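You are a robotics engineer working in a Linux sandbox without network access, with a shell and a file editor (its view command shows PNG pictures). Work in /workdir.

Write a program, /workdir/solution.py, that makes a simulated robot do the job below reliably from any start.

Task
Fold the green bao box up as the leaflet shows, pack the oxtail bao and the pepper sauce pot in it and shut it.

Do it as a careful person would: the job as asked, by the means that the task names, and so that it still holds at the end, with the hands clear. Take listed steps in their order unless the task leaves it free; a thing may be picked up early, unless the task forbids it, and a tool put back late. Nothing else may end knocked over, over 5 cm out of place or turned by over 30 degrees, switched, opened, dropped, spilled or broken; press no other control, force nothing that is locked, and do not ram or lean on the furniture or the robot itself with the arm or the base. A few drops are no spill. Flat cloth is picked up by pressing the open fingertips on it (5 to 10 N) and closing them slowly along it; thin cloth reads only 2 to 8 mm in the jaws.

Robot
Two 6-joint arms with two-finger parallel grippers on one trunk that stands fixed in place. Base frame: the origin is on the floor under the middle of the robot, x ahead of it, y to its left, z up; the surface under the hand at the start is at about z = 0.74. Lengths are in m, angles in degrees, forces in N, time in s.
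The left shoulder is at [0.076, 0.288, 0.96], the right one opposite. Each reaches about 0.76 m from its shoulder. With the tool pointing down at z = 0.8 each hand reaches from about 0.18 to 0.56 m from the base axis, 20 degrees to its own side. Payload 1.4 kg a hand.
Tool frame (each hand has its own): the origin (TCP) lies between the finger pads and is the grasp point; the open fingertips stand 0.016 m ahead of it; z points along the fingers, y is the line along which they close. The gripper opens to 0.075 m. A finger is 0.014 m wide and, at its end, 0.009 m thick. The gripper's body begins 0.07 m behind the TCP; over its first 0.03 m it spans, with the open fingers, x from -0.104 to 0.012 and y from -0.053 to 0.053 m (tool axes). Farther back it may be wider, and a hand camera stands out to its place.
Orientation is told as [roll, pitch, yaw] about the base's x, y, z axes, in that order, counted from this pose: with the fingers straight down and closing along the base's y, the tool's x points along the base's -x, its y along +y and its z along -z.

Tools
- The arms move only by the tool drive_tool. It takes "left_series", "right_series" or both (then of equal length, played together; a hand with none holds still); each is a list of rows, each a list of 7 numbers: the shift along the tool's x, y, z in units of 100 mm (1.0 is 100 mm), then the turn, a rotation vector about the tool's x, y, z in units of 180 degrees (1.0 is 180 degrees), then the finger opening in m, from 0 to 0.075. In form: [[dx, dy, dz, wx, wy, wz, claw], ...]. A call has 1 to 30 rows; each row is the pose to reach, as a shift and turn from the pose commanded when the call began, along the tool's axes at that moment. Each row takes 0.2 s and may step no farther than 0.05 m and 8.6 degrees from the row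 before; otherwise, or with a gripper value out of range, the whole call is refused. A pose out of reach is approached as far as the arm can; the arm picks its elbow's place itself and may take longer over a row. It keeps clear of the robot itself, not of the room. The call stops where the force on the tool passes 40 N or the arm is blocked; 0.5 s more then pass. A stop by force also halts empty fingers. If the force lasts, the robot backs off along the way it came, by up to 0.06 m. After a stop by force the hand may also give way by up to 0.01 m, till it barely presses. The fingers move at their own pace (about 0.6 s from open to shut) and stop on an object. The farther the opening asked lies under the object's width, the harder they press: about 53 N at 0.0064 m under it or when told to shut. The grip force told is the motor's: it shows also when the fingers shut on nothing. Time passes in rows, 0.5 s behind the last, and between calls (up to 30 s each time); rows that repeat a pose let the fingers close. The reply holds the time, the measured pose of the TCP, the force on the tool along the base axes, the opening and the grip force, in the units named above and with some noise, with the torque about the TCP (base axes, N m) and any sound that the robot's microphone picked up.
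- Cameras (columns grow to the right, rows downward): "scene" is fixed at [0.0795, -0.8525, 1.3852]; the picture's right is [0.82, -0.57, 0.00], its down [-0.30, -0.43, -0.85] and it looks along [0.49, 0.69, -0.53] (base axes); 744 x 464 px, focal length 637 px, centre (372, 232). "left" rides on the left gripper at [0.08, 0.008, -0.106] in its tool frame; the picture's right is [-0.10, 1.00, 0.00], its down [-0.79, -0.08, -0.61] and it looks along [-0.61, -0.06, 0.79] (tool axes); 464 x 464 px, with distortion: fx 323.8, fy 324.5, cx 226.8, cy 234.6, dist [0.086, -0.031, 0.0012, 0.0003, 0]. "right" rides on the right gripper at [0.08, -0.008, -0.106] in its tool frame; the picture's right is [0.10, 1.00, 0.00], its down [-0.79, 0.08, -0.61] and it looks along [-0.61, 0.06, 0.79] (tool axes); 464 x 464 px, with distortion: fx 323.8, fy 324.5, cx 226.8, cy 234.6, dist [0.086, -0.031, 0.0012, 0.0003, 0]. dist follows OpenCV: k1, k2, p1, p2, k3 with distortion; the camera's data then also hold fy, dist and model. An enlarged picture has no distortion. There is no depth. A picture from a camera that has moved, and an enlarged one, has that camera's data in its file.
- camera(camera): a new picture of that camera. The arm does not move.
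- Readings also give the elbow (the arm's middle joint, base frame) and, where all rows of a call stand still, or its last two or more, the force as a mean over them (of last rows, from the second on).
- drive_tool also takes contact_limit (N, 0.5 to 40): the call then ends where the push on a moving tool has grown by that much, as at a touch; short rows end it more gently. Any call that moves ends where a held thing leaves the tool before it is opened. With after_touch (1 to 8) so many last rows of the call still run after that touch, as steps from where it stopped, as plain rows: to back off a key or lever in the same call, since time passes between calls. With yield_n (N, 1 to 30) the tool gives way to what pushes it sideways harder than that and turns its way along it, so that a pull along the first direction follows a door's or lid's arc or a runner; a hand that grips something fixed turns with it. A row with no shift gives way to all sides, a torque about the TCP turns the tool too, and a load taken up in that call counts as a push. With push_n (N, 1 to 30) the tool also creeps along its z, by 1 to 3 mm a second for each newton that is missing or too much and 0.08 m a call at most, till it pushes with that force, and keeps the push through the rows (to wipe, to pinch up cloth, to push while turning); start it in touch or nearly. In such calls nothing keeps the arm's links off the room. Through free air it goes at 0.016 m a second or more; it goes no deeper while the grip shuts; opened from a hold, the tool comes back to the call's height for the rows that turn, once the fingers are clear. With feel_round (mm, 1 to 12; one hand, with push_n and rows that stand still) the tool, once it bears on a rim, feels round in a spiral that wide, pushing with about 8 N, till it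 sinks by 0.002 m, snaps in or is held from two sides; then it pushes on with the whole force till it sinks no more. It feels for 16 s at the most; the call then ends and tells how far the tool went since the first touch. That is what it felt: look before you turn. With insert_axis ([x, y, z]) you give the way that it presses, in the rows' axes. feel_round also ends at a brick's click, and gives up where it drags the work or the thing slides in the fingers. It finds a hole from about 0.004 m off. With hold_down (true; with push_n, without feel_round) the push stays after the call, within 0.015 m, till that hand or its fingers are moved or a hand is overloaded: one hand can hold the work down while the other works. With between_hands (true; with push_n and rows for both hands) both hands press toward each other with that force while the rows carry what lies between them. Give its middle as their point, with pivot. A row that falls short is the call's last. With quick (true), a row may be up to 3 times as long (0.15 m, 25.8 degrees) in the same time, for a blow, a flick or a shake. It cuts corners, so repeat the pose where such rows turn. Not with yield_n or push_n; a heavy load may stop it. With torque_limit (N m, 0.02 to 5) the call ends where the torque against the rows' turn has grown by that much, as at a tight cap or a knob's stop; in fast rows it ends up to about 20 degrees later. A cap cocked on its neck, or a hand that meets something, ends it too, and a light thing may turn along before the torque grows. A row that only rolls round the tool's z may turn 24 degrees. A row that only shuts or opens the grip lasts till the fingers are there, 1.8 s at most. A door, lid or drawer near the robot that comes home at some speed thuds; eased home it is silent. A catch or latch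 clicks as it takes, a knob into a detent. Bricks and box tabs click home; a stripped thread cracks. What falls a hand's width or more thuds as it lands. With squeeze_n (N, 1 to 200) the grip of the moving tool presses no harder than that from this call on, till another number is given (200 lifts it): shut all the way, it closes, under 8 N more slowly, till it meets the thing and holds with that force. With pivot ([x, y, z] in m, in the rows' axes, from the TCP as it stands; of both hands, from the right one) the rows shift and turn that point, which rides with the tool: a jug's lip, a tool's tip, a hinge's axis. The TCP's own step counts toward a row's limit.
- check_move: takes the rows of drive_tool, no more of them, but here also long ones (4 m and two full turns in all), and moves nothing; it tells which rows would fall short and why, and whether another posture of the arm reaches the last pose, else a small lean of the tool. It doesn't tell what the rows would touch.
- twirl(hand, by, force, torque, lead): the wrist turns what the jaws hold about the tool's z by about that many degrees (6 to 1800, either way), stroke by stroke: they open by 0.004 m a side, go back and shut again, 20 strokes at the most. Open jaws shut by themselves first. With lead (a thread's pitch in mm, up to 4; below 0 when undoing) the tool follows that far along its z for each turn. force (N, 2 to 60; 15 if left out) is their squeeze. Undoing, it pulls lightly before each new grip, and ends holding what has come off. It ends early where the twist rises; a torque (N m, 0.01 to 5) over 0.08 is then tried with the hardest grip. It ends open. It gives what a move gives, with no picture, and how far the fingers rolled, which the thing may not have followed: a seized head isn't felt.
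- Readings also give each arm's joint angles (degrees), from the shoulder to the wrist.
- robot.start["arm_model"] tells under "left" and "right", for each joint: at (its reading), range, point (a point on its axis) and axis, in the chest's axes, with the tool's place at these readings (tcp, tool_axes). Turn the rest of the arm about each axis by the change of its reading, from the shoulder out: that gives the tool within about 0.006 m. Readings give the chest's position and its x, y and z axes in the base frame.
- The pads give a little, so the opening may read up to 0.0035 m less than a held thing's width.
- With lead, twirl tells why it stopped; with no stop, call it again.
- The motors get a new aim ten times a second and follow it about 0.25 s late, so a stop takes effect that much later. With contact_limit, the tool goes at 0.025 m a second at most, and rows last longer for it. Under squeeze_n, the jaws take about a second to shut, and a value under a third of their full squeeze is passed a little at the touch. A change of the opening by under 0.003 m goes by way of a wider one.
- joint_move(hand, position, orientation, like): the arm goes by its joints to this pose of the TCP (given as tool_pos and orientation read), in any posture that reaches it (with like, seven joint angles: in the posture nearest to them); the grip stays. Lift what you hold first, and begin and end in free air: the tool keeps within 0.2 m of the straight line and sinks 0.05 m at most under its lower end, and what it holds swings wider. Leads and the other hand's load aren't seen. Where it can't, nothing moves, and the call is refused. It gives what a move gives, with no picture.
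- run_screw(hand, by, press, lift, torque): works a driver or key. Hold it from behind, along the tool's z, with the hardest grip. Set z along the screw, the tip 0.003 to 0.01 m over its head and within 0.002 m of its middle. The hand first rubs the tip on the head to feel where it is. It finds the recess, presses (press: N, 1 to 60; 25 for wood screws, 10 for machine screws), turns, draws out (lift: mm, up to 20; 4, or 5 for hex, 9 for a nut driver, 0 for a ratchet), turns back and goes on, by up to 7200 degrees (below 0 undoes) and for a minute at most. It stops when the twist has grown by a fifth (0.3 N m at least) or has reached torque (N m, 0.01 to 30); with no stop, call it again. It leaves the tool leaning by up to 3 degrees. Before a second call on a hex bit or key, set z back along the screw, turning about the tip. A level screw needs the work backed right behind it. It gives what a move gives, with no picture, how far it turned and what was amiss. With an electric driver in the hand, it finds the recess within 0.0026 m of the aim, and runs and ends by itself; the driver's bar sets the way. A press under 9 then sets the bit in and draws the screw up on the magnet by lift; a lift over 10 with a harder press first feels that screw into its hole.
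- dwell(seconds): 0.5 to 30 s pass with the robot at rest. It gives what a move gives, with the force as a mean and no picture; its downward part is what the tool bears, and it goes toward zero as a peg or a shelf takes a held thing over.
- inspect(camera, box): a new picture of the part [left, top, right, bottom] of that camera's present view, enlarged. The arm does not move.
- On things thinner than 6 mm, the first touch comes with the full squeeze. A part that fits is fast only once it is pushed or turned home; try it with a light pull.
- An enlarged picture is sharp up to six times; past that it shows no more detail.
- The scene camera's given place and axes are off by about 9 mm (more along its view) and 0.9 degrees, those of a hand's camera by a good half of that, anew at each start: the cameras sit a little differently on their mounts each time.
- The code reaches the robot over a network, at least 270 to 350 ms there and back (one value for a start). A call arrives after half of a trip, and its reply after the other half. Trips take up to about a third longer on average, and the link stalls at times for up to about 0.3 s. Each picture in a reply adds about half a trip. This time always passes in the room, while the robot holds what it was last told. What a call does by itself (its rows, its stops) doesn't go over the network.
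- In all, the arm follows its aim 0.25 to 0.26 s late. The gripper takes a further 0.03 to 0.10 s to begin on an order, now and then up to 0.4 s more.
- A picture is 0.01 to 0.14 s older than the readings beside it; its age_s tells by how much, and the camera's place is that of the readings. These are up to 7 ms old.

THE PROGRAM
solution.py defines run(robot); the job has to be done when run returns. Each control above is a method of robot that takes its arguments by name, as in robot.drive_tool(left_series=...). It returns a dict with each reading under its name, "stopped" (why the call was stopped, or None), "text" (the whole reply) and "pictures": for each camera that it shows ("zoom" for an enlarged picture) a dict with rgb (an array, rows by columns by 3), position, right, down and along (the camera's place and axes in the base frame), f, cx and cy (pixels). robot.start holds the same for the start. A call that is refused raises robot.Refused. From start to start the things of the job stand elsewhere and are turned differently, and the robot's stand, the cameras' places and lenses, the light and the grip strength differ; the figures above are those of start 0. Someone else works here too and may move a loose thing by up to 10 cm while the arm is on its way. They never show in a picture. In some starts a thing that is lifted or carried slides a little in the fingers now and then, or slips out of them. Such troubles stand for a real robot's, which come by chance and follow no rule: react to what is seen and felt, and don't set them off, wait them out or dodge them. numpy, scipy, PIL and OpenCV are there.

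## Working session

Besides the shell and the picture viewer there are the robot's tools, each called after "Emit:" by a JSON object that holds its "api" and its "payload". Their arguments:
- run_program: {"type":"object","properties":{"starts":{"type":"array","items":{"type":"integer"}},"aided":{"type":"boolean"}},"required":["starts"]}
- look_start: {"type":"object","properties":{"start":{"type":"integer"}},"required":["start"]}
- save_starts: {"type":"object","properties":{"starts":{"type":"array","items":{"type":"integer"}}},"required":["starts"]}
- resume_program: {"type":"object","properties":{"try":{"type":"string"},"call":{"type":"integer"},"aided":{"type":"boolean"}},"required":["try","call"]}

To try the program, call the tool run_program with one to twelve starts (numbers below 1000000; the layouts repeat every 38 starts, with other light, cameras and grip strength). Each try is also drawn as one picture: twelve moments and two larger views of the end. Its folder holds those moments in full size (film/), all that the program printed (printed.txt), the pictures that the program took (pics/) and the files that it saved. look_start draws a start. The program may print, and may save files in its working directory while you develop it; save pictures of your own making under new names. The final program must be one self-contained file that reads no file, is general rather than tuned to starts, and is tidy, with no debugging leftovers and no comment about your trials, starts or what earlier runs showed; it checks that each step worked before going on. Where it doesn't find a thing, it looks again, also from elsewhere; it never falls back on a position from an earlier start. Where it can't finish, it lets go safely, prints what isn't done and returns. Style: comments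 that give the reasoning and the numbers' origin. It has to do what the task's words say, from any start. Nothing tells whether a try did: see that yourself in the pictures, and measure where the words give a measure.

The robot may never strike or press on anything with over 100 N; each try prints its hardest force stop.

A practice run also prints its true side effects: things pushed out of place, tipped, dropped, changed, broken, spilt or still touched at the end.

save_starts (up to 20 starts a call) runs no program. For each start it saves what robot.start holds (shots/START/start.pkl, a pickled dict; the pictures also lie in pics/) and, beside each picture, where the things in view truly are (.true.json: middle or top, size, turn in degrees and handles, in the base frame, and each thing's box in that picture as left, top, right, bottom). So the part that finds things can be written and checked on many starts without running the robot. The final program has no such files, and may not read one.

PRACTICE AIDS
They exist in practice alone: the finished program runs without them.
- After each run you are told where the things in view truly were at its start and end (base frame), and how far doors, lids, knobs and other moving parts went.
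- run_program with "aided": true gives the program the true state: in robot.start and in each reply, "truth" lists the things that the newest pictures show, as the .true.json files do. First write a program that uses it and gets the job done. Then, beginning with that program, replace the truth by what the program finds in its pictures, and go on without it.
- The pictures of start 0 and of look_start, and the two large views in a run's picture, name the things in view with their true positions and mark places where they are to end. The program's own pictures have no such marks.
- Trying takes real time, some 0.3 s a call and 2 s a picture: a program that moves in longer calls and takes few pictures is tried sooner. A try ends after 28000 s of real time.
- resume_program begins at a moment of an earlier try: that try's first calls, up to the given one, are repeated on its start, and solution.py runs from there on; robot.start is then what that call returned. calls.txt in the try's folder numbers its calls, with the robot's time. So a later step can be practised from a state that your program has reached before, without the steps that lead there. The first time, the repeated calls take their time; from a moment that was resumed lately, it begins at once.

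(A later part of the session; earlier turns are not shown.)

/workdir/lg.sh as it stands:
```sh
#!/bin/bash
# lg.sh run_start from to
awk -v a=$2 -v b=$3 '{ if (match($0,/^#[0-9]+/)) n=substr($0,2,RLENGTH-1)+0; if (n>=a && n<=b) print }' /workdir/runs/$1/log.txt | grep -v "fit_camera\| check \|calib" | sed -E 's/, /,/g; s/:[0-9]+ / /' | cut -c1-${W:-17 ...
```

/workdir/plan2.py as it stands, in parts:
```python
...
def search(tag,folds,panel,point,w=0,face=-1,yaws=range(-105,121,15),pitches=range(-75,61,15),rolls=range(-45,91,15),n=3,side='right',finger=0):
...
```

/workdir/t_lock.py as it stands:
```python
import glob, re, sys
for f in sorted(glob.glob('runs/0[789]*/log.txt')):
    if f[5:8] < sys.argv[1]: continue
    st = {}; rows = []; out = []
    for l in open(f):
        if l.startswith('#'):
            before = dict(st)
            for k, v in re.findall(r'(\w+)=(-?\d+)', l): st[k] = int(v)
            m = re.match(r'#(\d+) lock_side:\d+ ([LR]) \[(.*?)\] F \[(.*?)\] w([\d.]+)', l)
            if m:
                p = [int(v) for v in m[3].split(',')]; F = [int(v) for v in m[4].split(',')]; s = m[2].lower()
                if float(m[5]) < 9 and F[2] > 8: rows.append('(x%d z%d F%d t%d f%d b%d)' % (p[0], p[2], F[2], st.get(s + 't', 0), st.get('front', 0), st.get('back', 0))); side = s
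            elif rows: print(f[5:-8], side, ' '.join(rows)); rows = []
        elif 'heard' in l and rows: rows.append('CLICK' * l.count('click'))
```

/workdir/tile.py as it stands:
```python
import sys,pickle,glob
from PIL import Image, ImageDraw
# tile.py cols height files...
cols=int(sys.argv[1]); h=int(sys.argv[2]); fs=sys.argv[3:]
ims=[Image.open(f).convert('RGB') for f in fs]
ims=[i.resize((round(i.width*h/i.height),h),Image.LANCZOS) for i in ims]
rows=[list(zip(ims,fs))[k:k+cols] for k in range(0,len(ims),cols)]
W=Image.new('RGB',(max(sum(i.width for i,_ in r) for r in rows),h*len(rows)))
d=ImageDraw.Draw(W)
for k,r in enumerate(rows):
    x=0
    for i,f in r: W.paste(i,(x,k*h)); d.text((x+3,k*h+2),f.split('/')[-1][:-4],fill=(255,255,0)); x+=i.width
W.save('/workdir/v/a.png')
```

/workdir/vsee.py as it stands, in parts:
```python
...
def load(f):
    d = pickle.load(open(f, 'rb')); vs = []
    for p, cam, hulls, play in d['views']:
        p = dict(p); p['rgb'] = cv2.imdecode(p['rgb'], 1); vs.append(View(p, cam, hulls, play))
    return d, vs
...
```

View /workdir/v/a.png

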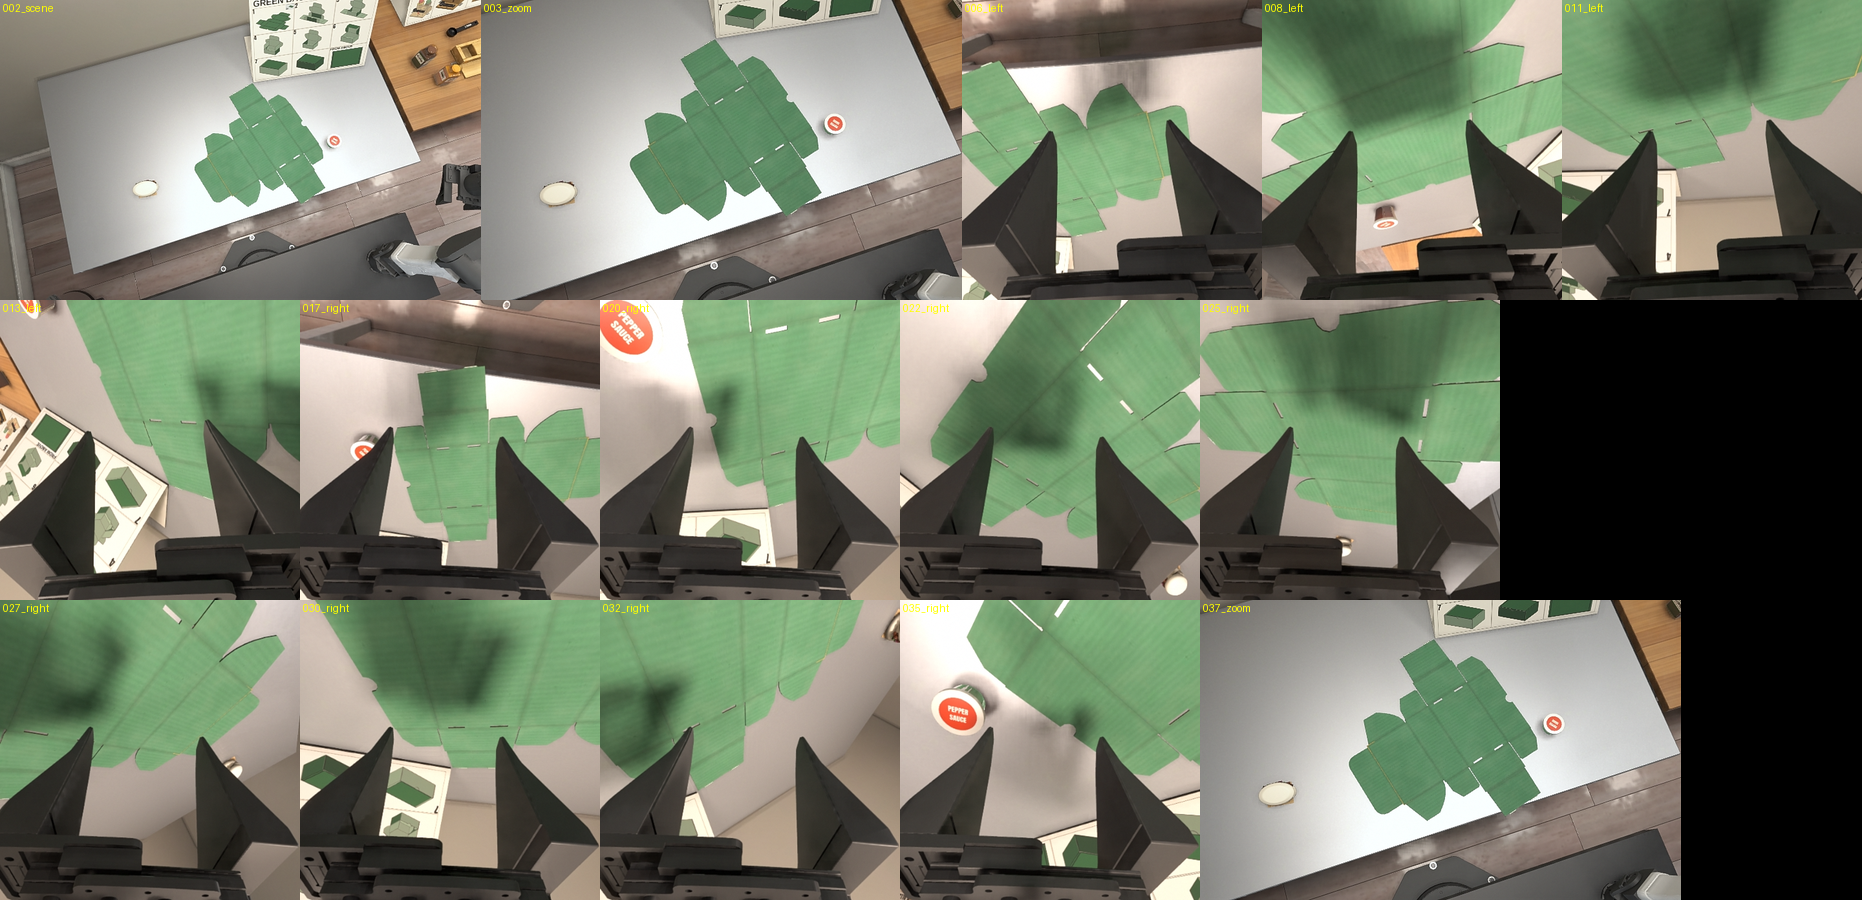

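```bash
cd /workdir; python3 t_lock.py 080 | cut -c1-260
```

```text
081_start1 l (x31 z10 F19 t70 f85 b92) (x30 z8 F22 t70 f85 b92) (x29 z6 F27 t73 f85 b92) (x28 z4 F20 t73 f85 b92) (x26 z2 F25 t73 f85 b92) (x25 z0 F28 t73 f85 b92)
081_start1 l (x32 z10 F18 t58 f85 b92) (x29 z7 F23 t67 f85 b92) (x29 z6 F28 t72 f85 b92) (x28 z4 F21 t72 f85 b92) (x26 z2 F26 t74 f85 b92) (x26 z0 F29 t74 f85 b92)
081_start4 l (x29 z9 F18 t63 f85 b91) (x26 z4 F22 t88 f85 b91) (x27 z6 F26 t88 f85 b91) CLICKCLICK
081_start4 r (x30 z8 F19 t89 f85 b91) CLICKCLICK
081_start6 l (x30 z8 F19 t56 f85 b91) (x27 z3 F22 t86 f85 b91) (x27 z4 F25 t88 f85 b91) CLICKCLICK
081_start6 r (x29 z7 F19 t88 f85 b91) CLICKCLICK
081_start9 l (x30 z12 F20 t83 f85 b88) (x27 z7 F25 t90 f85 b88) CLICKCLICK
081_start9 r (x21 z7 F18 t89 f85 b85) CLICKCLICK
082_start10 l (x28 z9 F19 t60 f85 b90) (x26 z5 F26 t88 f85 b90) CLICKCLICK
082_start10 r (x30 z10 F22 t89 f85 b90) CLICKCLICK
082_start15 l (x31 z9 F20 t84 f86 b92) (x29 z7 F25 t88 f86 b92) CLICKCLICK
082_start15 r (x29 z10 F19 t88 f86 b88) CLICKCLICK
082_start18 l (x27 z8 F21 t86 f85 b92) (x23 z4 F26 t86 f85 b92) CLICKCLICK
082_start18 r (x30 z10 F20 t89 f85 b92) CLICKCLICK
082_start19 l (x27 z10 F19 t60 f85 b92) (x26 z6 F24 t88 f85 b92) CLICKCLICK
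082_start19 r (x27 z7 F16 t89 f85 b92) CLICKCLICK
083_start38 l (x31 z9 F20 t83 f86 b88) (x28 z6 F25 t87 f86 b88) (x27 z4 F29 t87 f86 b88) CLICKCLICK
083_start38 r (x30 z9 F19 t88 f86 b88) CLICKCLICK
083_start41 l (x30 z10 F19 t69 f86 b91) (x28 z6 F26 t88 f86 b91) CLICKCLICK
083_start41 r (x29 z7 F17 t89 f86 b91) CLICKCLICK
083_start43 l (x32 z12 F21 t89 f85 b90) CLICKCLICK
083_start43 r (x29 z9 F19 t88 f85 b90) CLICKCLICK
083_start45 l (x31 z7 F18 t83 f85 b89) (x27 z4 F23 t88 f85 b89) CLICKCLICK
083_start45 r (x30 z9 F21 t89 f85 b89) CLICKCLICK
083_start46 l (x33 z11 F19 t61 f86 b89) (x30 z6 F23 t88 f86 b89) CLICKCLICK
083_start46 r (x30 z8 F16 t89 f86 b89) CLICKCLICK
083_start49 l (x31 z9 F18 t83 f86 b89) (x29 z7 F23 t88 f86 b89) CLICKCLICK
083_start49 r (x31 z8 F19 t89 f86 b89) CLICKCLICK
083_start50 l (x32 z10 F18 t59 f85 b89) (x30 z6 F22 t88 f85 b89) CLICKCLICK
083_start50 r (x28 z7 F18 t89 f85 b89) CLICKCLICK
084_start39 l (x33 z11 F20 t63 f85 b90) (x32 z7 F24 t88 f85 b90) CLICKCLICK
084_start39 r (x31 z9 F18 t89 f85 b90) CLICKCLICK
084_start42 l (x27 z8 F18 t75 f86 b88) (x25 z4 F22 t88 f86 b88) (x26 z6 F25 t88 f86 b88) CLICKCLICK
084_start42 r (x29 z8 F19 t10 f86 b88) CLICKCLICK
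084_start44 l (x26 z7 F18 t81 f85 b88) (x24 z4 F24 t88 f85 b88) CLICKCLICK
084_start44 r (x31 z9 F18 t84 f85 b88) (x29 z6 F24 t88 f85 b88) CLICKCLICK
084_start47 l (x27 z7 F20 t61 f85 b88) (x24 z2 F23 t88 f85 b88) CLICKCLICK
084_start47 r (x28 z8 F19 t88 f85 b88) CLICKCLICK
084_start51 l (x32 z12 F19 t63 f85 b88) (x30 z8 F25 t88 f85 b88) CLICKCLICK
084_start51 r (x29 z9 F19 t89 f85 b88) CLICKCLICK
084_start55 l (x30 z10 F20 t58 f85 b88) (x28 z6 F25 t88 f85 b88) CLICKCLICK
084_start55 r (x31 z9 F20 t88 f85 b88) CLICKCLICK
084_start78 l (x28 z10 F21 t59 f85 b89) (x25 z5 F24 t88 f85 b89) CLICKCLICK
084_start78 r (x29 z9 F20 t88 f85 b89) CLICKCLICK
084_start84 l (x31 z9 F18 t72 f85 b91) (x28 z5 F22 t88 f85 b91) (x29 z7 F26 t88 f85 b91) CLICKCLICK
084_start84 r (x31 z7 F16 t88 f85 b91) CLICKCLICK
085_start48 l (x28 z9 F17 t61 f85 b89) (x26 z4 F23 t88 f85 b89) CLICKCLICK
085_start48 r (x29 z9 F21 t89 f85 b89) CLICKCLICK
085_start52 l (x31 z11 F22 t61 f86 b88) (x28 z6 F26 t88 f86 b88) CLICKCLICK
085_start52 r (x29 z7 F17 t89 f86 b88) CLICKCLICK
085_start53 l (x32 z9 F19 t83 f85 b89) (x30 z7 F24 t88 f85 b89) CLICKCLICK
085_start53 r (x31 z7 F19 t88 f85 b89) CLICKCLICK
085_start54 l (x32 z9 F18 t58 f85 b88) (x29 z4 F22 t88 f85 b88) CLICKCLICK
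085_start54 r (x30 z8 F17 t88 f85 b88) CLICKCLICK
085_start56 l (x33 z11 F21 t70 f83 b86) (x29 z6 F26 t76 f83 b86) (x28 z5 F27 t76 f83 b86) (x28 z5 F21 t76 f83 b86) (x26 z1 F27 t79 f83 b86) (x25 z0 F28 t79 f83 b86)
085_start56 l (x32 z10 F19 t76 f83 b86) (x29 z6 F23 t78 f83 b86) (x29 z5 F27 t78 f83 b86) (x29 z4 F22 t81 f83 b86) (x25 z-1 F27 t81 f83 b86) (x25 z-1 F28 t83 f83 b86)
085_start56 l (x32 z10 F20 t80 f83 b87) (x30 z6 F26 t80 f83 b87) (x29 z4 F28 t80 f83 b87) (x28 z4 F22 t80 f83 b87) (x26 z0 F27 t82 f83 b87) (x25 z-1 F29 t82 f83 b87)
085_start57 l (x31 z10 F19 t84 f85 b88) (x30 z7 F23 t88 f85 b88) CLICKCLICK
085_start57 r (x25 z6 F17 t88 f85 b88) CLICKCLICK
085_start76 l (x30 z8 F20 t83 f85 b89) (x28 z6 F24 t88 f85 b89) CLICKCLICK
085_start76 r (x32 z9 F19 t88 f85 b89) CLICKCLICK
092_start136 l (x30 z9 F19 t84 f86 b88) (x28 z6 F25 t88 f86 b88) CLICKCLICK
092_start136 r (x33 z12 F21 t89 f86 b88) CLICKCLICK
092_start139 l (x33 z10 F19 t83 f85 b89) (x31 z8 F25 t88 f85 b89) CLICKCLICK
092_start139 r (x28 z8 F19 t88 f85 b89) CLICKCLICK
092_start25 l (x30 z9 F19 t83 f86 b89) (x29 z8 F24 t88 f86 b89) CLICKCLICK
092_start25 r (x26 z8 F18 t88 f86 b89) CLICKCLICK
092_start253 l (x33 z11 F19 t83 f86 b89) (x31 z9 F25 t88 f86 b89) CLICKCLICK
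092_start253 r (x28 z7 F18 t88 f86 b89) CLICKCLICK
092_start26 l (x29 z4 F13 t88 f85 b88) CLICKCLICK
092_start26 r (x32 z10 F19 t88 f85 b88) CLICKCLICK
092_start59 l (x30 z10 F19 t70 f85 b91) (x27 z6 F24 t87 f85 b91) (x27 z4 F29 t87 f85 b91) CLICKCLICK
092_start59 r (x32 z11 F20 t89 f85 b89) CLICKCLICK
092_start64 l (x27 z4 F15 t88 f85 b88) CLICKCLICK
092_start64 r (x29 z10 F18 t89 f85 b88) CLICKCLICK
```

```bash
cd /workdir; cat runs/085_start56/sum.txt | cut -c1-200 | tail -75
```

```text
#0 STAGE get ready
#42    calib med 1.141 over 6: 3 max 12.476 prior 4.036
#42 survey 18 (382,75,41.8) true (389,67,40.0) scene fix [0.016, 1.528]
#46   item bao (477,492,132.0) 0.594 true (467,487,-31.2)
#49   item bao (475,487,148.0) 0.503 true (467,487,-31.2)
#53     park:1679 stopped in row 3 (left hand): the held thing left the tool; the commanded pose is now the measured one {'stopped in row 3 (left hand)': 'the held thing left the tool; the commanded p
#53   RETREAT Stopped('stopped in row 3 (left hand): the held thing left the tool; the commanded pose is now the measured one')
#62   item bao (482,502,128.0) 0.58 true (472,494,-38.2)
#65   item bao (483,501,120.0) 0.512 true (472,494,-38.2)
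#74   item bao (406,503,112.0) 0.566 true (397,496,-50.2)
#95   see (383,76,41.8) tuck=4 lo=-2 li=4 q91 | err 1.5 0.4 TRUE tuck:-0 li:0
#95 drag  t=173 real=268
#103   see (373,8,14.9) tuck=0 lbe=-1 li=0 rfe=-3 ri=4 q90 | err 2.2 0.6 TRUE ri:0
#145    calib med 1.608 over 6: 2 max 10.549 prior 2.113
#145 survey 18 (375,-2,14.9) true (377,-2,14.0) scene fix [0.011, 1.396]
#146 STAGE fold the back wall up
#149   see (375,-2,15.0) ri=1 q94 | err 0.9 0.3 6s
#149 raise_back  t=301 real=483
#163   see (375,-2,14.9) lw=22 q90 | err 0.8 0.2
#163 raise_back  t=340 real=542
#184   see (378,-3,13.3) back=42 lw=-0 rw=0 q85 | err 0.8 0.3
#184 overfold_back  t=388 real=634
#197   see (377,-3,13.6) back=84 lw=4 q92 | err 1.1 0.6
#197 STAGE fold the front wall up
#197 drag  t=429 real=693
#206   see (399,-1,4.0) back=80 tuck=-0 q94 | err 1.4 0.3 6s
#206 drag  t=456 real=743
#215   see (402,-1,1.6) lo=-2 li=5 q95 | err 1.3 0.4 TRUE li:0
#215 overfold_front  t=481 real=790
#230   see (405,-3,2.0) front=34 lfe=2 lo=0 li=0 rfe=3 ri=4 q95 | err 1.5 0.1 TRUE ri:0
#230 overfold_front  t=517 real=859
#241   see (405,-4,2.1) front=85 lfe=-2 lo=-2 li=5 rfe=-2 ri=0 q98 | err 1.4 0.3 TRUE li:0
#241 STAGE fold the ears in
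#241 fold_ears right t=551 real=929
#247   see (411,-3,2.1)  q97 | err 0.7 0.1 TRUE li:0
#258   see (411,-3,2.1) back=61 li=1 lw=0 rbe=87 q96 | err 1.1 0.4
#266   see (412,-2,2.8) li=3 rfe=90 q96 | err 0.8 0.0
#272   see (415,-1,2.7)  q96 | err 1.0 0.2 TRUE li:0
#272 fold_ears left t=632 real=1130
#278   see (415,-0,2.7) lo=0 li=1 ro=0 ri=-1 q96 | err 0.7 0.1
#289   see (416,-1,2.6) lbe=90 lo=-2 li=5 ri=-4 q98 | err 0.5 0.3 TRUE li:0 ri:0
#297   see (418,-2,1.7) lfe=89 li=2 ri=-6 q97 | err 0.3 0.0 TRUE ri:0
#303   see (418,-2,1.7) li=-1 ro=-0 ri=1 q96 | err 1.1 0.5
#303 STAGE fold and lock the side walls
#303 fold_side left t=710 real=1324
#309   see (418,-1,1.6)  q94 | err 0.4 0.4
#320   see (418,-2,1.5) lt=8 li=27 q91 | err 0.6 0.1 TRUE li:33 rbe:87
#329   see (418,-1,1.6) lo=36 q90 | err 0.9 0.1 TRUE lt:4 li:34 rbe:87
#337   see (417,-1,1.9) back=86 rfe=93 rbe=95 ri=-4 q86 | err 1.6 0.1 TRUE lt:4 rbe:90 ri:0
#339   RETREAT Stopped('the side wall is stuck')
#345   see (425,-5,-0.7) front=83 back=81 tuck=0 lfe=95 lbe=95 lo=58 lt=17 li=40 lw=3 rfe=91 rbe=88 ro=0 ri=0 rw=0 q88 | err 0.9 0.3 TRUE lfe:100 lbe:102 lt:24 li:34 12s
#345 slide  t=825 real=1600
#355   see (406,0,-0.2) lbe=92 q88 | err 0.9 0.2 TRUE lfe:100 lbe:102 lt:24 li:34
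#355 fold_side left t=852 real=1640
#361   see (406,1,-0.4) lbe=95 ro=8 q84 | err 0.5 0.1 TRUE lt:24 li:34 ro:0
#369   see (405,-0,-0.3) back=85 lw=1 rbe=98 ro=11 q79 | err 1.7 0.1 TRUE lt:24 li:34 rbe:90 ro:1
#389   see (406,-0,-0.3) lfe=91 lt=38 li=71 lw=3 rbe=88 ro=-0 q88 | err 0.6 0.1 TRUE lbe:90 lt:42 11s
#389 fold_side left t=946 real=1856
#395   see (406,0,-0.4) rfe=93 q90 | err 0.2 0.4 TRUE lt:42 rfe:89
#403   see (406,-0,-0.3) back=87 lw=0 rfe=91 rbe=92 ro=-2 q87 | err 0.7 0.0 TRUE lt:42
#423   see (406,1,0.3) lbe=90 lo=91 lt=86 li=93 lw=3 rbe=87 ri=2 q87 | err 0.4 0.3 TRUE lt:76 li:103
#423 fold_side left t=1045 real=2094
#429   see (405,1,0.1)  q81 | err 0.8 0.3 TRUE lt:76 li:103
#437   see (404,1,1.2) lid=-1 lo=57 lt=37 li=70 q90 | err 0.7 0.3 TRUE lt:44 li:66 7s
#457   see (405,2,1.4) lid=0 tuck=-2 lo=91 lt=86 li=93 q87 | err 0.6 0.2 TRUE lt:77 li:103
#457 FAILED Failure('the left side wall is not locked') t=1146 real=2311
#457   RETREAT Failure('the left side wall is not locked')
```

```bash
cd /workdir; cat > t_front.py <<'E'
import glob, re, sys
for f in sorted(glob.glob('runs/0[89]*/log.txt')):
    rows=[]; last=None
    for l in open(f):
        m=re.match(r'#(\d+) (\w+):(\d+)',l)
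        if m:
            v=re.search(r' front=(-?\d+)',l)
            if v and int(v[1])>60: rows.append('%s:%s'%(m[2][:11].replace('overfold_fr','OF').replace('fold_front_','ffe').replace('grip_front','gf').replace('release_fro','rf').replace('fold_ears','fe').replace('fold_back_e','fbe'),v[1]))
    if rows: print(f[5:-8].replace('start',''),' '.join(rows[:16]))
E
python3 t_front.py | cut -c1-220 | tail -42; cat runs/094_start31416/printed.txt; ls runs/094_start31416/pics | grep png | tr '\n' ' ' | cut -c600-3500
```

```text
083_41 hook:72 OF:145 OF:85 fe:92 rf:85 fe:92 rf:86 slide:90
083_43 hook:73 OF:144 OF:84 fe:92 rf:85 fe:92 rf:85 slide:90
083_45 hook:74 OF:144 OF:84 gf:81 fe:92 rf:84 fe:92 rf:85 slide:90
083_46 hook:81 OF:145 OF:85 fe:92 rf:85 fe:92 rf:86
083_49 hook:71 OF:145 OF:85 fe:92 rf:85 fe:92 rf:86 slide:90
083_50 hook:70 OF:144 OF:84 fe:92 rf:85 fe:92 rf:85 slide:91
084_39 hook:76 OF:144 OF:85 fe:92 rf:85 fe:92 rf:85 slide:90
084_42 hook:74 OF:145 OF:85 fe:92 rf:85 fe:92 rf:86 slide:90
084_44 hook:76 OF:144 OF:84 gf:81 fe:92 rf:85 fe:92 rf:85 slide:91
084_47 hook:77 OF:144 OF:84 fe:92 rf:85 fe:92 rf:85 slide:90
084_51 hook:76 OF:144 OF:85 fe:92 rf:85 fe:92 rf:85 slide:90
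084_55 hook:74 OF:144 OF:84 fe:92 rf:84 fe:92 rf:85 slide:90
084_78 hook:76 OF:145 OF:85 fe:92 rf:85 fe:92 rf:85 slide:90
084_84 hook:80 OF:144 OF:84 fe:92 rf:85 fe:92 rf:85 slide:89
085_48 hook:74 OF:145 OF:85 fbe:83 fe:92 rf:85 gf:83 fe:92 rf:85 slide:90
085_52 hook:69 OF:145 OF:85 fe:92 rf:86 fe:92 rf:86 slide:90
085_53 hook:77 OF:144 OF:84 gf:82 fe:92 rf:85 fe:92 rf:85 slide:90
085_54 hook:77 OF:144 OF:84 fe:92 rf:85 fe:92 rf:85 slide:90
085_56 hook:75 OF:144 OF:85 fe:92 rf:85 fe:92 rf:85 retreat:83
085_57 hook:73 OF:144 OF:84 fe:92 rf:85 fe:92 rf:85 slide:90
085_76 hook:76 OF:145 OF:85 fe:92 rf:85 fe:92 rf:85 slide:90
086_42 _m:76 _m:146 _m:86 _m:83 _m:92 _m:86 _m:92 _m:86 _m:80 _m:90 _m:86 _m:90
086_79 _m:69 _m:144 _m:85 _m:82 _m:92 _m:85 _m:92 _m:85 _m:90
086_80 _m:73 _m:145 _m:85 _m:92 _m:85 _m:92 _m:86 _m:76 _m:78 _m:81 _m:90 _m:86 _m:90
086_81 _m:70 _m:145 _m:85 _m:82 _m:92 _m:85 _m:92 _m:86 _m:91
086_82 _m:78 _m:144 _m:84 _m:92 _m:85 _m:92 _m:85 _m:90
086_83 _m:74 _m:144 _m:84 _m:92 _m:85 _m:92 _m:85 _m:82 _m:90 _m:85 _m:90
086_86 _m:76 _m:144 _m:85 _m:92 _m:85 _m:92 _m:85 _m:91
087_77 _m:77 _m:145 _m:85 _m:92 _m:85 _m:92 _m:86 _m:90
087_85 _m:78 _m:144 _m:84 _m:92 _m:85 _m:92 _m:85 _m:90
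087_87 _m:70 _m:145 _m:85 _m:92 _m:85 _m:92 _m:85 _m:90
087_88 _m:76 _m:144 _m:84 _m:81 _m:92 _m:85 _m:92 _m:85 _m:90
087_89 _m:72 _m:144 _m:85 _m:92 _m:85 _m:92 _m:85 _m:90
087_91 _m:76 _m:145 _m:85 _m:92 _m:85 _m:92 _m:85 _m:90
087_92 _m:78 _m:145 _m:85 _m:92 _m:85 _m:92 _m:86
092_136 hook:78 OF:146 OF:85 fe:92 rf:86 fe:92 rf:86 slide:91
092_139 hook:69 OF:144 OF:84 fe:92 rf:85 fe:92 rf:85 slide:91
092_25 hook:66 OF:145 OF:85 fe:92 rf:85 fe:92 rf:86 slide:90
092_253 hook:68 OF:145 OF:85 fe:92 rf:86 fe:92 rf:86 slide:90
092_26 hook:78 OF:144 OF:84 fe:92 rf:84 fe:92 rf:85 slide:90
092_59 hook:75 OF:145 OF:85 fe:92 rf:85 fe:92 rf:85 slide:90
092_64 hook:77 OF:145 OF:85 fe:92 rf:85 fe:92 rf:85 slide:90
Stopped: the left side wall is not locked. Not done: fold and lock the side walls; pack the bao and the pot; fold the lid's wings and tuck; shut the lid.
ght.png 137_zoom.png 140_zoom.png 142_left.png 144_left.png 146_left.png 149_left.png 151_left.png 153_left.png 155_left.png 158_left.png 160_left.png 163_right.png 166_right.png 168_right.png 170_right.png 172_right.png 175_right.png 177_right.png 179_right.png 181_right.png 184_zoom.png 186_left.png 187_right.png 188_zoom.png 202_left.png 203_right.png 204_zoom.png 225_left.png 226_right.png 228_zoom.png 240_left.png 241_right.png 242_zoom.png 249_left.png 250_right.png 251_zoom.png 265_left.png 266_right.png 267_zoom.png 277_left.png 278_right.png 279_zoom.png 285_right.png 286_zoom.png 297_right.png 298_zoom.png 306_right.png 307_zoom.png 311_left.png 312_right.png 313_zoom.png 320_left.png 321_right.png 322_zoom.png 327_left.png 328_zoom.png 339_left.png 340_zoom.png 348_left.png 349_zoom.png 353_left.png 354_right.png 355_zoom.png 360_left.png 361_zoom.png 372_left.png 373_zoom.png 382_left.png 383_zoom.png 390_left.png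 391_zoom.png 410_left.png 411_right.png 412_zoom.png 422_left.png 423_right.png 424_zoom.png 429_left.png 430_zoom.png 438_left.png 439_zoom.png 458_left.png 459_right.png 460_zoom.png 469_left.png 470_right.png 471_zoom.png 477_left.png 478_zoom.png 485_left.png 486_zoom.png 505_left.png 506_right.png 507_zoom.png 516_left.png 517_right.png 518_zoom.png 524_left.png 525_zoom.png 532_left.png 533_zoom.png 552_left.png 553_right.png 554_zoom.png 
```

```bash
cd /workdir; ./lg.sh 085_start56 325 425 | cut -c1-170
```

```text
#325 raise_side L [2,136,96] F [1,-1,1] w1.3 lo=52 li=35 box(420,-1,0.6)
#326 raise_side L [1,136,144] F [0,0,-1] w29.9 
#327 home L [-22,221,169] F [-1,0,0] w75.0 
==   see (418,-1,1.6) lo=36 q90 | err 0.9 0.1 TRUE lt li:34 rbe:87
#330 erect_back L [130,172,71] F [-6,-1,3] w0.1 
#331 erect_back L [65,82,97] F [2,1,-1] w0.1 back=90 lo=36 lw=4
#332 erect_back L [74,83,98] F [-2,0,1] w0.1 back=87
#333 erect_back R [9,-91,2] F [-1,0,14] w1.2 rbe=89
#334 erect_back L [98,182,88] F [-4,-2,0] w0.1 
#335 home L [-20,222,166] F [2,1,0] w74.9 
==   see (417,-1,1.9) back=86 rfe=93 rbe=95 ri=-4 q86 | err 1.6 0.1 TRUE lt rbe:90 ri:0
#338 roll_side L [6,187,34] F [1,0,0] w0.0 
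#339 roll_side L [24,64,61] F [0,-1,5] w40.4 lfe=170 lbe=172 lo=101 lt=48 li=55 rbe=91 box(426,-6,-2.6)
==   RETREAT Stopped('the side wall is stuck')
#340 retreat L [-21,69,127] F [-1,1,0] w55.3 lt=24 li=35
#341 retreat R [-31,-88,129] F [0,0,0] w15.9 front=83 back=82 lfe=100 lbe=102 lo=62 rbe=87 box(426,-5,-1.7)
#342 home L [-37,223,170] F [-1,0,0] w74.9 R [-28,-217,171] F [-1,-1,-1] w74.6 lo=56
==   see (425,-5,-0.7) front=83 back=81 tuck=0 lfe=95 lbe=95 lo=58 lt=17 li=40 lw=3 rfe=91 rbe=88 ro=0 ri=0 rw=0 q88 | err 0.9 0.3 TRUE lfe lbe:102 lt:24 li:34 12s
== slide  t=825 real=1600
#346 grip_front R [-66,-61,76] F [-1,0,-1] w35.3 
#347 grip_front R [-61,-35,42] F [-3,-2,1] w35.3 
#348 grip_front R [-60,-35,43] F [-1,-1,0] w1.2 
#349 grip_front R [-60,-36,42] F [1,1,1] w1.2 
#350 slide R [-62,-35,42] F [1,1,2] w1.2  box(411,-2,-1.4)
#351 release_front R [-69,-91,115] F [2,2,-1] w35.3  box(408,-0,-1.2)
#352 home R [-13,-223,168] F [-2,1,-1] w74.9 
==   see (406,0,-0.2) lbe=92 q88 | err 0.9 0.2 TRUE lfe lbe:102 lt:24 li:34
== fold_side left t=852 real=1640
#356 go_astride R [-6,-87,80] F [-1,0,0] w60.1 
#357 go_astride R [13,-88,26] F [-2,0,1] w60.1 
#358 fold_side R [13,-87,14] F [0,0,0] w14.3 
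#359 fold_side R [10,-89,1] F [0,0,12] w14.3 
==   see (406,1,-0.4) lbe=95 ro=8 q84 | err 0.5 0.1 TRUE lt li:34 ro:0
#362 erect_back L [118,175,80] F [-2,0,1] w0.0 
#363 erect_back L [65,82,98] F [1,0,-1] w0.0 back=90
#364 erect_back L [76,81,100] F [-2,0,2] w0.0 back=86
#365 erect_back R [9,-91,2] F [0,1,10] w1.2 
#366 erect_back L [95,181,89] F [-5,-3,2] w0.0 rbe=89
#367 home L [-16,221,169] F [1,0,0] w74.5 
==   see (405,-0,-0.3) back=85 lw=1 rbe=98 ro=11 q79 | err 1.7 0.1 TRUE lt li:34 rbe:90 ro:1
#370 roll_side L [10,188,34] F [0,0,1] w0.1 
#371 roll_side L [13,74,35] F [-2,2,2] w39.6 lfe=93 lbe=94 lo=90 lt=48 li=96
#372 lock_side L [12,74,31] F [-2,1,1] w39.6 li=99
#373 lock_side L [12,79,30] F [0,1,1] w23.7 lbe=92 li=111
#374 lock_side L [34,83,19] F [0,0,2] w23.6 lfe=90 li=117
#375 lock_side L [35,89,19] F [-2,2,3] w5.8 lt=54 li=125
#376 lock_side L [33,90,11] F [-2,1,21] w6.2 lt=70 li=110
#377 lock_side L [29,91,6] F [-3,0,26] w6.3 lt=76 li=104
#378 lock_side L [28,91,5] F [1,-1,27] w6.5 lbe=90
#379 lock_side L [28,90,5] F [-2,-1,21] w6.5 
#380 lock_side L [26,92,1] F [2,-1,27] w6.5 lt=79 li=101
#381 lock_side L [25,91,0] F [1,0,28] w6.5 
#382 lock_side L [36,89,24] F [0,1,-2] w29.7 lt=75 li=104
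#383 lock_side L [-30,88,120] F [2,-2,0] w49.4 
#384 home L [-20,219,169] F [-1,-1,0] w74.7 
#385 leave_ears R [-29,-86,121] F [0,1,0] w50.0 lt=42 li=68 rbe=87
#386 home R [-14,-220,170] F [-1,1,0] w75.1 lfe=88 lo=57
==   see (406,-0,-0.3) lfe=91 lt=38 li=71 lw=3 rbe=88 ro=-0 q88 | err 0.6 0.1 TRUE lbe lt:42 11s
== fold_side left t=946 real=1856
#390 go_astride R [-2,-88,82] F [0,0,0] w60.1 
#391 go_astride R [13,-89,24] F [-2,0,1] w60.1 
#392 fold_side R [11,-90,12] F [0,-1,0] w13.9 
#393 fold_side R [9,-91,2] F [0,0,13] w14.0 
==   see (406,0,-0.4) rfe=93 q90 | err 0.2 0.4 TRUE lt rfe:89
#396 erect_back L [116,173,78] F [-2,-1,0] w0.1 
#397 erect_back L [65,80,99] F [2,1,-2] w0.1 back=89
#398 erect_back L [74,78,102] F [-2,0,1] w0.1 back=86
#399 erect_back R [9,-91,2] F [0,0,14] w0.8 rbe=89
#400 erect_back L [97,185,88] F [5,3,-1] w0.1 
#401 home L [-15,220,168] F [1,1,0] w74.8 
==   see (406,-0,-0.3) back=87 lw=0 rfe=91 rbe=92 ro=-2 q87 | err 0.7 0.0 TRUE lt:42
#404 roll_side L [8,116,57] F [-2,1,3] w74.8 
#405 roll_side L [12,72,34] F [0,1,0] w39.7 lo=88 lt=56 li=89
#406 lock_side L [11,76,29] F [0,0,1] w39.7 li=93
#407 lock_side L [10,80,28] F [0,0,0] w23.7 lfe=92 lbe=93 lo=90 lt=61 li=100
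#408 lock_side L [36,86,18] F [0,-1,1] w23.7 lfe=89 lbe=90 lt=64 li=105
#409 lock_side L [36,90,18] F [0,1,1] w6.4 lt=69 li=112
#410 lock_side L [32,89,10] F [-2,0,19] w6.4 lt=76 li=104
#411 lock_side L [29,91,6] F [-4,-2,23] w6.4 lt=78 li=102
#412 lock_side L [29,92,5] F [0,-1,27] w6.4 
#413 lock_side L [29,90,4] F [-3,1,22] w6.5 lt=81 li=100
#414 lock_side L [25,91,-1] F [1,-2,27] w6.4 
#415 lock_side L [25,91,-1] F [2,-2,28] w6.4 lt=83 li=98
#416 lock_side L [38,87,22] F [0,0,-1] w30.3 lt=77 li=103
#417 lock_side L [-27,88,121] F [3,-1,-1] w49.9 
#418 home L [-16,219,170] F [-2,0,0] w74.9 
#419 leave_ears R [-34,-87,121] F [1,0,-2] w50.3 rbe=87
#420 home R [-18,-221,171] F [-1,-1,0] w75.0 
==   see (406,1,0.3) lbe=90 lo=91 lt=86 li=93 lw=3 rbe=87 ri=2 q87 | err 0.4 0.3 TRUE lt li:103
== fold_side left t=1045 real=2094
#424 go_astride R [-3,-83,83] F [-1,1,1] w59.8 
#425 go_astride R [10,-89,22] F [-3,-2,1] w59.8 
```

```bash
cd /workdir; grep -h -E "overfold_front:[0-9]+ R.*front=1[0-9][0-9]" runs/08[345]*/log.txt runs/092*/log.txt | cut -c1-120 | awk '{$1="";$2="";print}' | sort -t= -k2 | head -40; cat > t_f2.py <<'E'
import glob,pickle,numpy as np
out=[]
for f in sorted(glob.glob('runs/0[89]*/see_*.pkl')):
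    d=pickle.load(open(f,'rb'))
    if d['step'].startswith('overfold_front') and d.get('true_folds',{}).get('front',0)>70: out.append((d['true_folds']['front'],d['got'][1]['front']))
o=np.array(out); print(len(o)); print(np.round(o[:,0],1)); print(np.round(o[:,1]-o[:,0],1))
E
python3 t_f2.py
```

```text
  R [-25, -44, 27] F [-3, -1, 4] w0.0 front=144 lfe=-6 rfe=-6
  R [-29, -45, 26] F [-3, -3, 4] w0.0 front=144 lfe=-6 rfe=-6
  R [-29, -46, 25] F [-4, -2, 4] w0.0 front=144 lfe=-6 rfe=-7
  R [-25, -45, 25] F [-4, -2, 5] w0.0 front=144 lfe=-7 rfe=-7
  R [-27, -43, 25] F [-4, -2, 4] w0.0 front=144 lfe=-7 rfe=-7
  R [-28, -44, 25] F [-5, -1, 4] w0.0 front=144 lfe=-7 rfe=-7
  R [-28, -45, 25] F [-4, -2, 4] w0.0 front=144 lfe=-7 rfe=-7
  R [-28, -45, 25] F [-5, -1, 4] w0.0 front=144 lfe=-7 rfe=-7
  R [-28, -47, 25] F [-4, -2, 4] w0.1 front=144 lfe=-7 rfe=-7
  R [-29, -43, 25] F [-4, -1, 4] w0.1 front=144 lfe=-7 rfe=-7
  R [-29, -43, 26] F [-4, -2, 4] w0.1 front=144 lfe=-7 rfe=-7
  R [-29, -45, 25] F [-4, -2, 4] w0.2 front=144 lfe=-7 rfe=-7
  R [-29, -46, 25] F [-3, -1, 5] w0.0 front=144 lfe=-7 rfe=-7
  R [-30, -46, 25] F [-3, -1, 4] w0.0 front=144 lfe=-7 rfe=-7
  R [-30, -46, 25] F [-4, -2, 5] w0.1 front=144 lfe=-7 rfe=-7
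  R [-27, -43, 25] F [-4, -1, 4] w0.2 front=145 lfe=-8 rfe=-8
  R [-28, -45, 26] F [-4, -2, 5] w0.1 front=145 lfe=-8 rfe=-8
  R [-29, -44, 25] F [-3, -2, 4] w0.1 front=145 lfe=-8 rfe=-8
  R [-29, -45, 25] F [-4, -2, 5] w0.0 front=145 lfe=-8 rfe=-8
  R [-29, -45, 26] F [-3, -1, 5] w0.4 front=145 lfe=-8 rfe=-8
  R [-30, -46, 24] F [-4, -2, 6] w0.0 front=145 lfe=-8 rfe=-8
  R [-30, -46, 24] F [-5, -2, 6] w0.0 front=145 lfe=-8 rfe=-8
  R [-28, -44, 25] F [-4, -2, 6] w0.1 front=145 lfe=-8 rfe=-8 box(408,-1,1.0)
  R [-29, -45, 25] F [-4, -2, 5] w0.1 front=145 lfe=-8 rfe=-8 box(409,0,1.0)
  R [-28, -46, 24] F [-4, -3, 5] w0.0 front=145 lfe=-9 rfe=-9
  R [-29, -46, 25] F [-4, -1, 6] w0.2 front=145 lfe=-9 rfe=-9
  R [-30, -45, 25] F [-4, -1, 4] w0.1 front=145 lfe=-9 rfe=-9 box(403,11,4.1)
  R [-31, -47, 24] F [-3, -2, 6] w0.0 front=145 lfe=-9 rfe=-9 box(407,8,3.5)
  R [-28, -45, 25] F [-4, -1, 5] w0.1 front=146 lfe=-9 rfe=-9
55
[84.5 84.9 84.6 84.8 84.3 84.6 84.3 84.4 84.8 85.  84.7 84.3 85.  85.
 84.4 84.  84.8 84.9 84.3 84.6 84.9 84.3 84.3 84.7 84.2 84.6 84.4 84.8
 85.1 84.4 84.4 84.7 84.5 84.7 85.6 84.7 84.9 84.9 84.5 84.5 84.6 84.9
 84.2 84.8 84.3 84.6 84.7 84.9 85.1 84.4 85.  85.1 84.2 84.7 84.7]
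[ 0.5  0.1  0.4  0.2 -0.   0.1  0.   0.4  0.   0.4 -0.4 -2.4 -2.3 -0.7
  0.2 -3.3  0.  -0.4  0.3  0.1  0.1 -3.3  0.5  0.1  0.   0.1  0.  -1.8
  0.1 -2.2  0.2 -0.1  0.3 -0.   0.3 -2.8  0.2 -0.4  0.2 -0.7 -1.4  0.3
 -0.  -0.3 -3.6 -0.1  0.   0.1  0.3 -0.   0.4  0.1 -0.6  0.3 -0.2]
```

```bash
cd /workdir; cd runs/094_start31416/pics; python3 /workdir/tile.py 3 420 267_zoom.png 279_zoom.png 278_right.png 391_zoom.png 412_zoom.png 554_zoom.png; sed -n 215,260p ../calls.txt | tr '\n' ';'
```

```text
215 443.9 s drive_tool;216 447.3 s drive_tool;217 449.9 s drive_tool;218 451.7 s drive_tool;219 453.7 s drive_tool;220 456.5 s drive_tool;221 457.9 s drive_tool;222 460.3 s drive_tool;223 462.1 s drive_tool;224 463.4 s drive_tool;225 466.2 s drive_tool;226 469.2 s drive_tool;227 469.5 s camera;228 469.9 s camera;229 470.4 s inspect;230 477.5 s drive_tool;231 480.1 s drive_tool;232 483.3 s drive_tool;233 490.3 s drive_tool;234 493.2 s drive_tool;235 496.3 s drive_tool;236 498.9 s drive_tool;237 501.8 s drive_tool;238 502.1 s camera;239 502.5 s camera;240 502.9 s inspect;241 509.6 s drive_tool;242 511.2 s drive_tool;243 512.8 s drive_tool;244 515.2 s drive_tool;245 515.5 s camera;246 515.9 s inspect;247 523.4 s drive_tool;248 524.6 s drive_tool;249 527.7 s drive_tool;250 529.7 s drive_tool;251 533.9 s drive_tool;252 536.9 s drive_tool;253 539.4 s drive_tool;254 542.0 s drive_tool;255 544.6 s drive_tool;256 544.9 s camera;257 545.3 s inspect;258 550.9 s drive_tool;259 552.1 s drive_tool;260 556.3 s drive_tool;
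```

View /workdir/v/a.png

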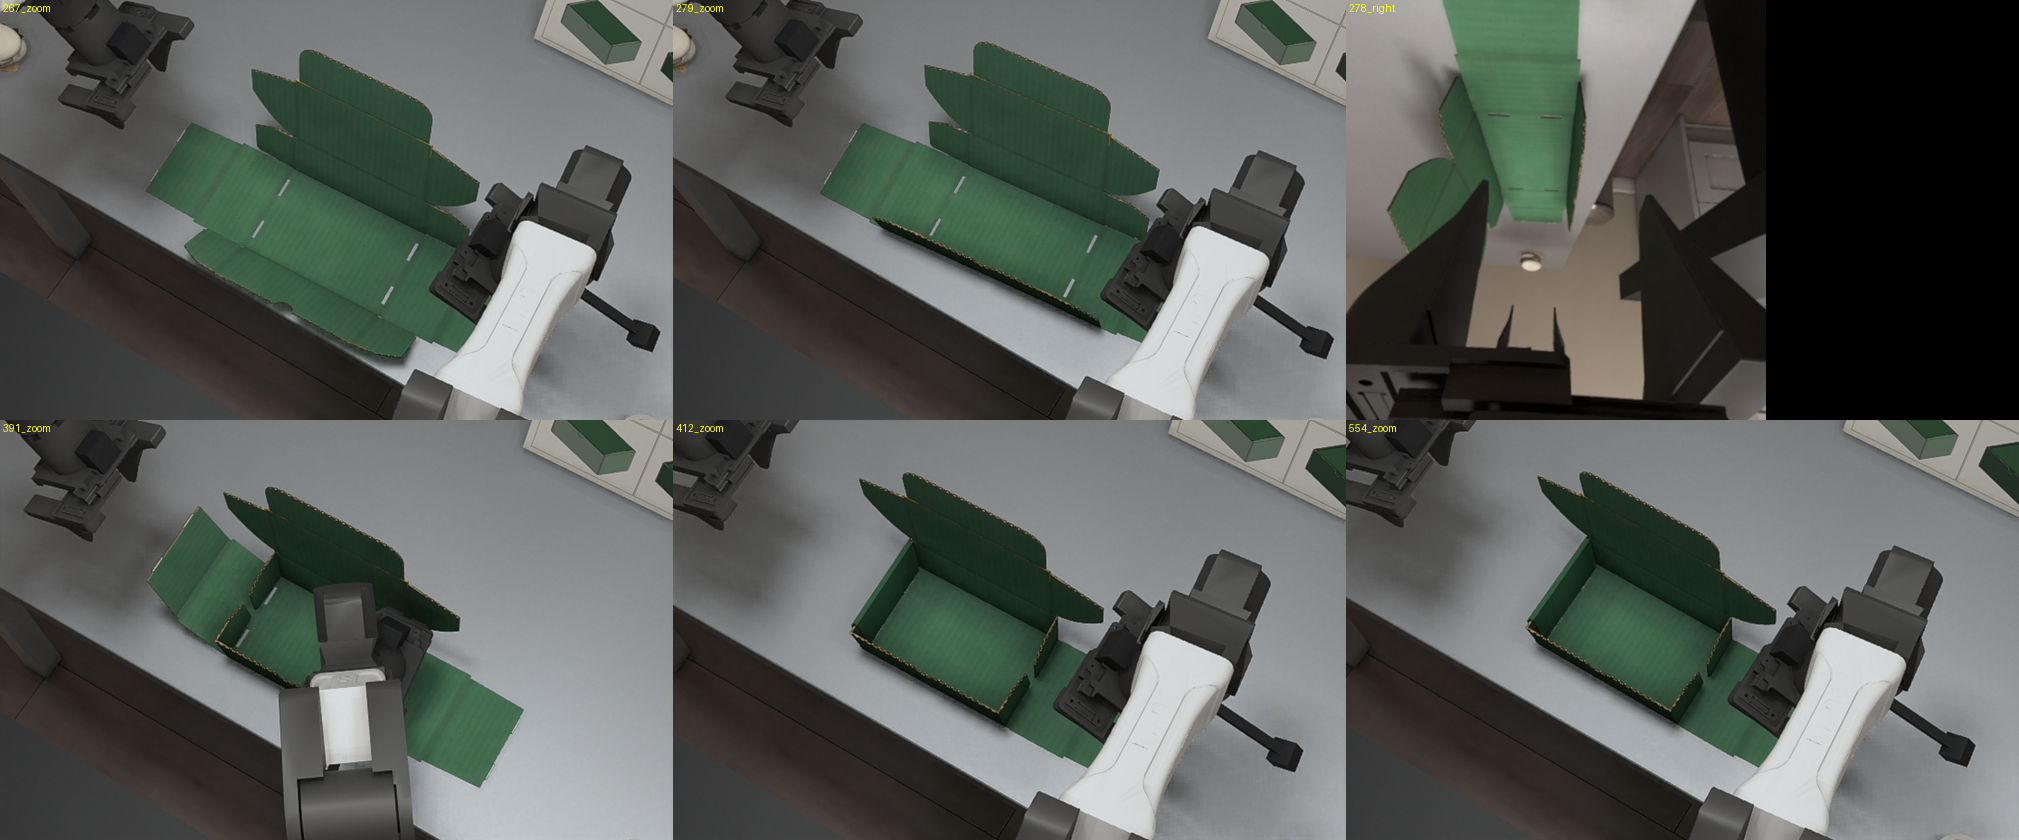

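```bash
cd /workdir; cd runs/094_start36/pics; ls | grep png | tr '\n' ' ' | cut -c1-900; echo; ls | grep png | tail -45 | tr '\n' ' '; python3 /workdir/tile.py 5 380 $(ls | grep png | awk -F_ '$1>=458 && $1<=500' | head -15)
```

```text
000_left.png 000_right.png 000_scene.png 002_scene.png 003_zoom.png 005_left.png 008_left.png 010_left.png 013_left.png 015_left.png 018_left.png 020_left.png 023_left.png 025_left.png 029_right.png 032_right.png 034_right.png 037_right.png 039_right.png 042_right.png 044_right.png 047_zoom.png 048_scene.png 052_left.png 055_left.png 059_left.png 071_scene.png 074_left.png 075_scene.png 077_left.png 081_left.png 084_left.png 088_left.png 099_left.png 101_scene.png 104_right.png 107_right.png 111_right.png 121_right.png 124_left.png 125_right.png 126_zoom.png 135_left.png 137_right.png 138_zoom.png 147_left.png 148_right.png 149_zoom.png 152_zoom.png 154_left.png 156_left.png 158_left.png 161_left.png 163_left.png 165_left.png 167_left.png 169_left.png 172_left.png 175_right.png 177_right.png 180_right.png 182_right.png 184_right.png 186_right.png 188_right.png 191_right.png 193_right.png

470_zoom.png 472_left.png 474_scene.png 476_left.png 477_scene.png 479_left.png 480_scene.png 482_left.png 483_scene.png 485_left.png 488_left.png 491_left.png 494_left.png 497_left.png 498_right.png 499_zoom.png 501_left.png 503_scene.png 505_left.png 506_scene.png 508_left.png 509_scene.png 511_left.png 512_scene.png 514_left.png 527_left.png 530_left.png 531_right.png 532_zoom.png 534_left.png 536_scene.png 538_left.png 539_scene.png 541_left.png 542_scene.png 544_left.png 545_scene.png 547_left.png 550_left.png 553_left.png 554_right.png 555_zoom.png 557_left.png 560_right.png 562_scene.png 
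```

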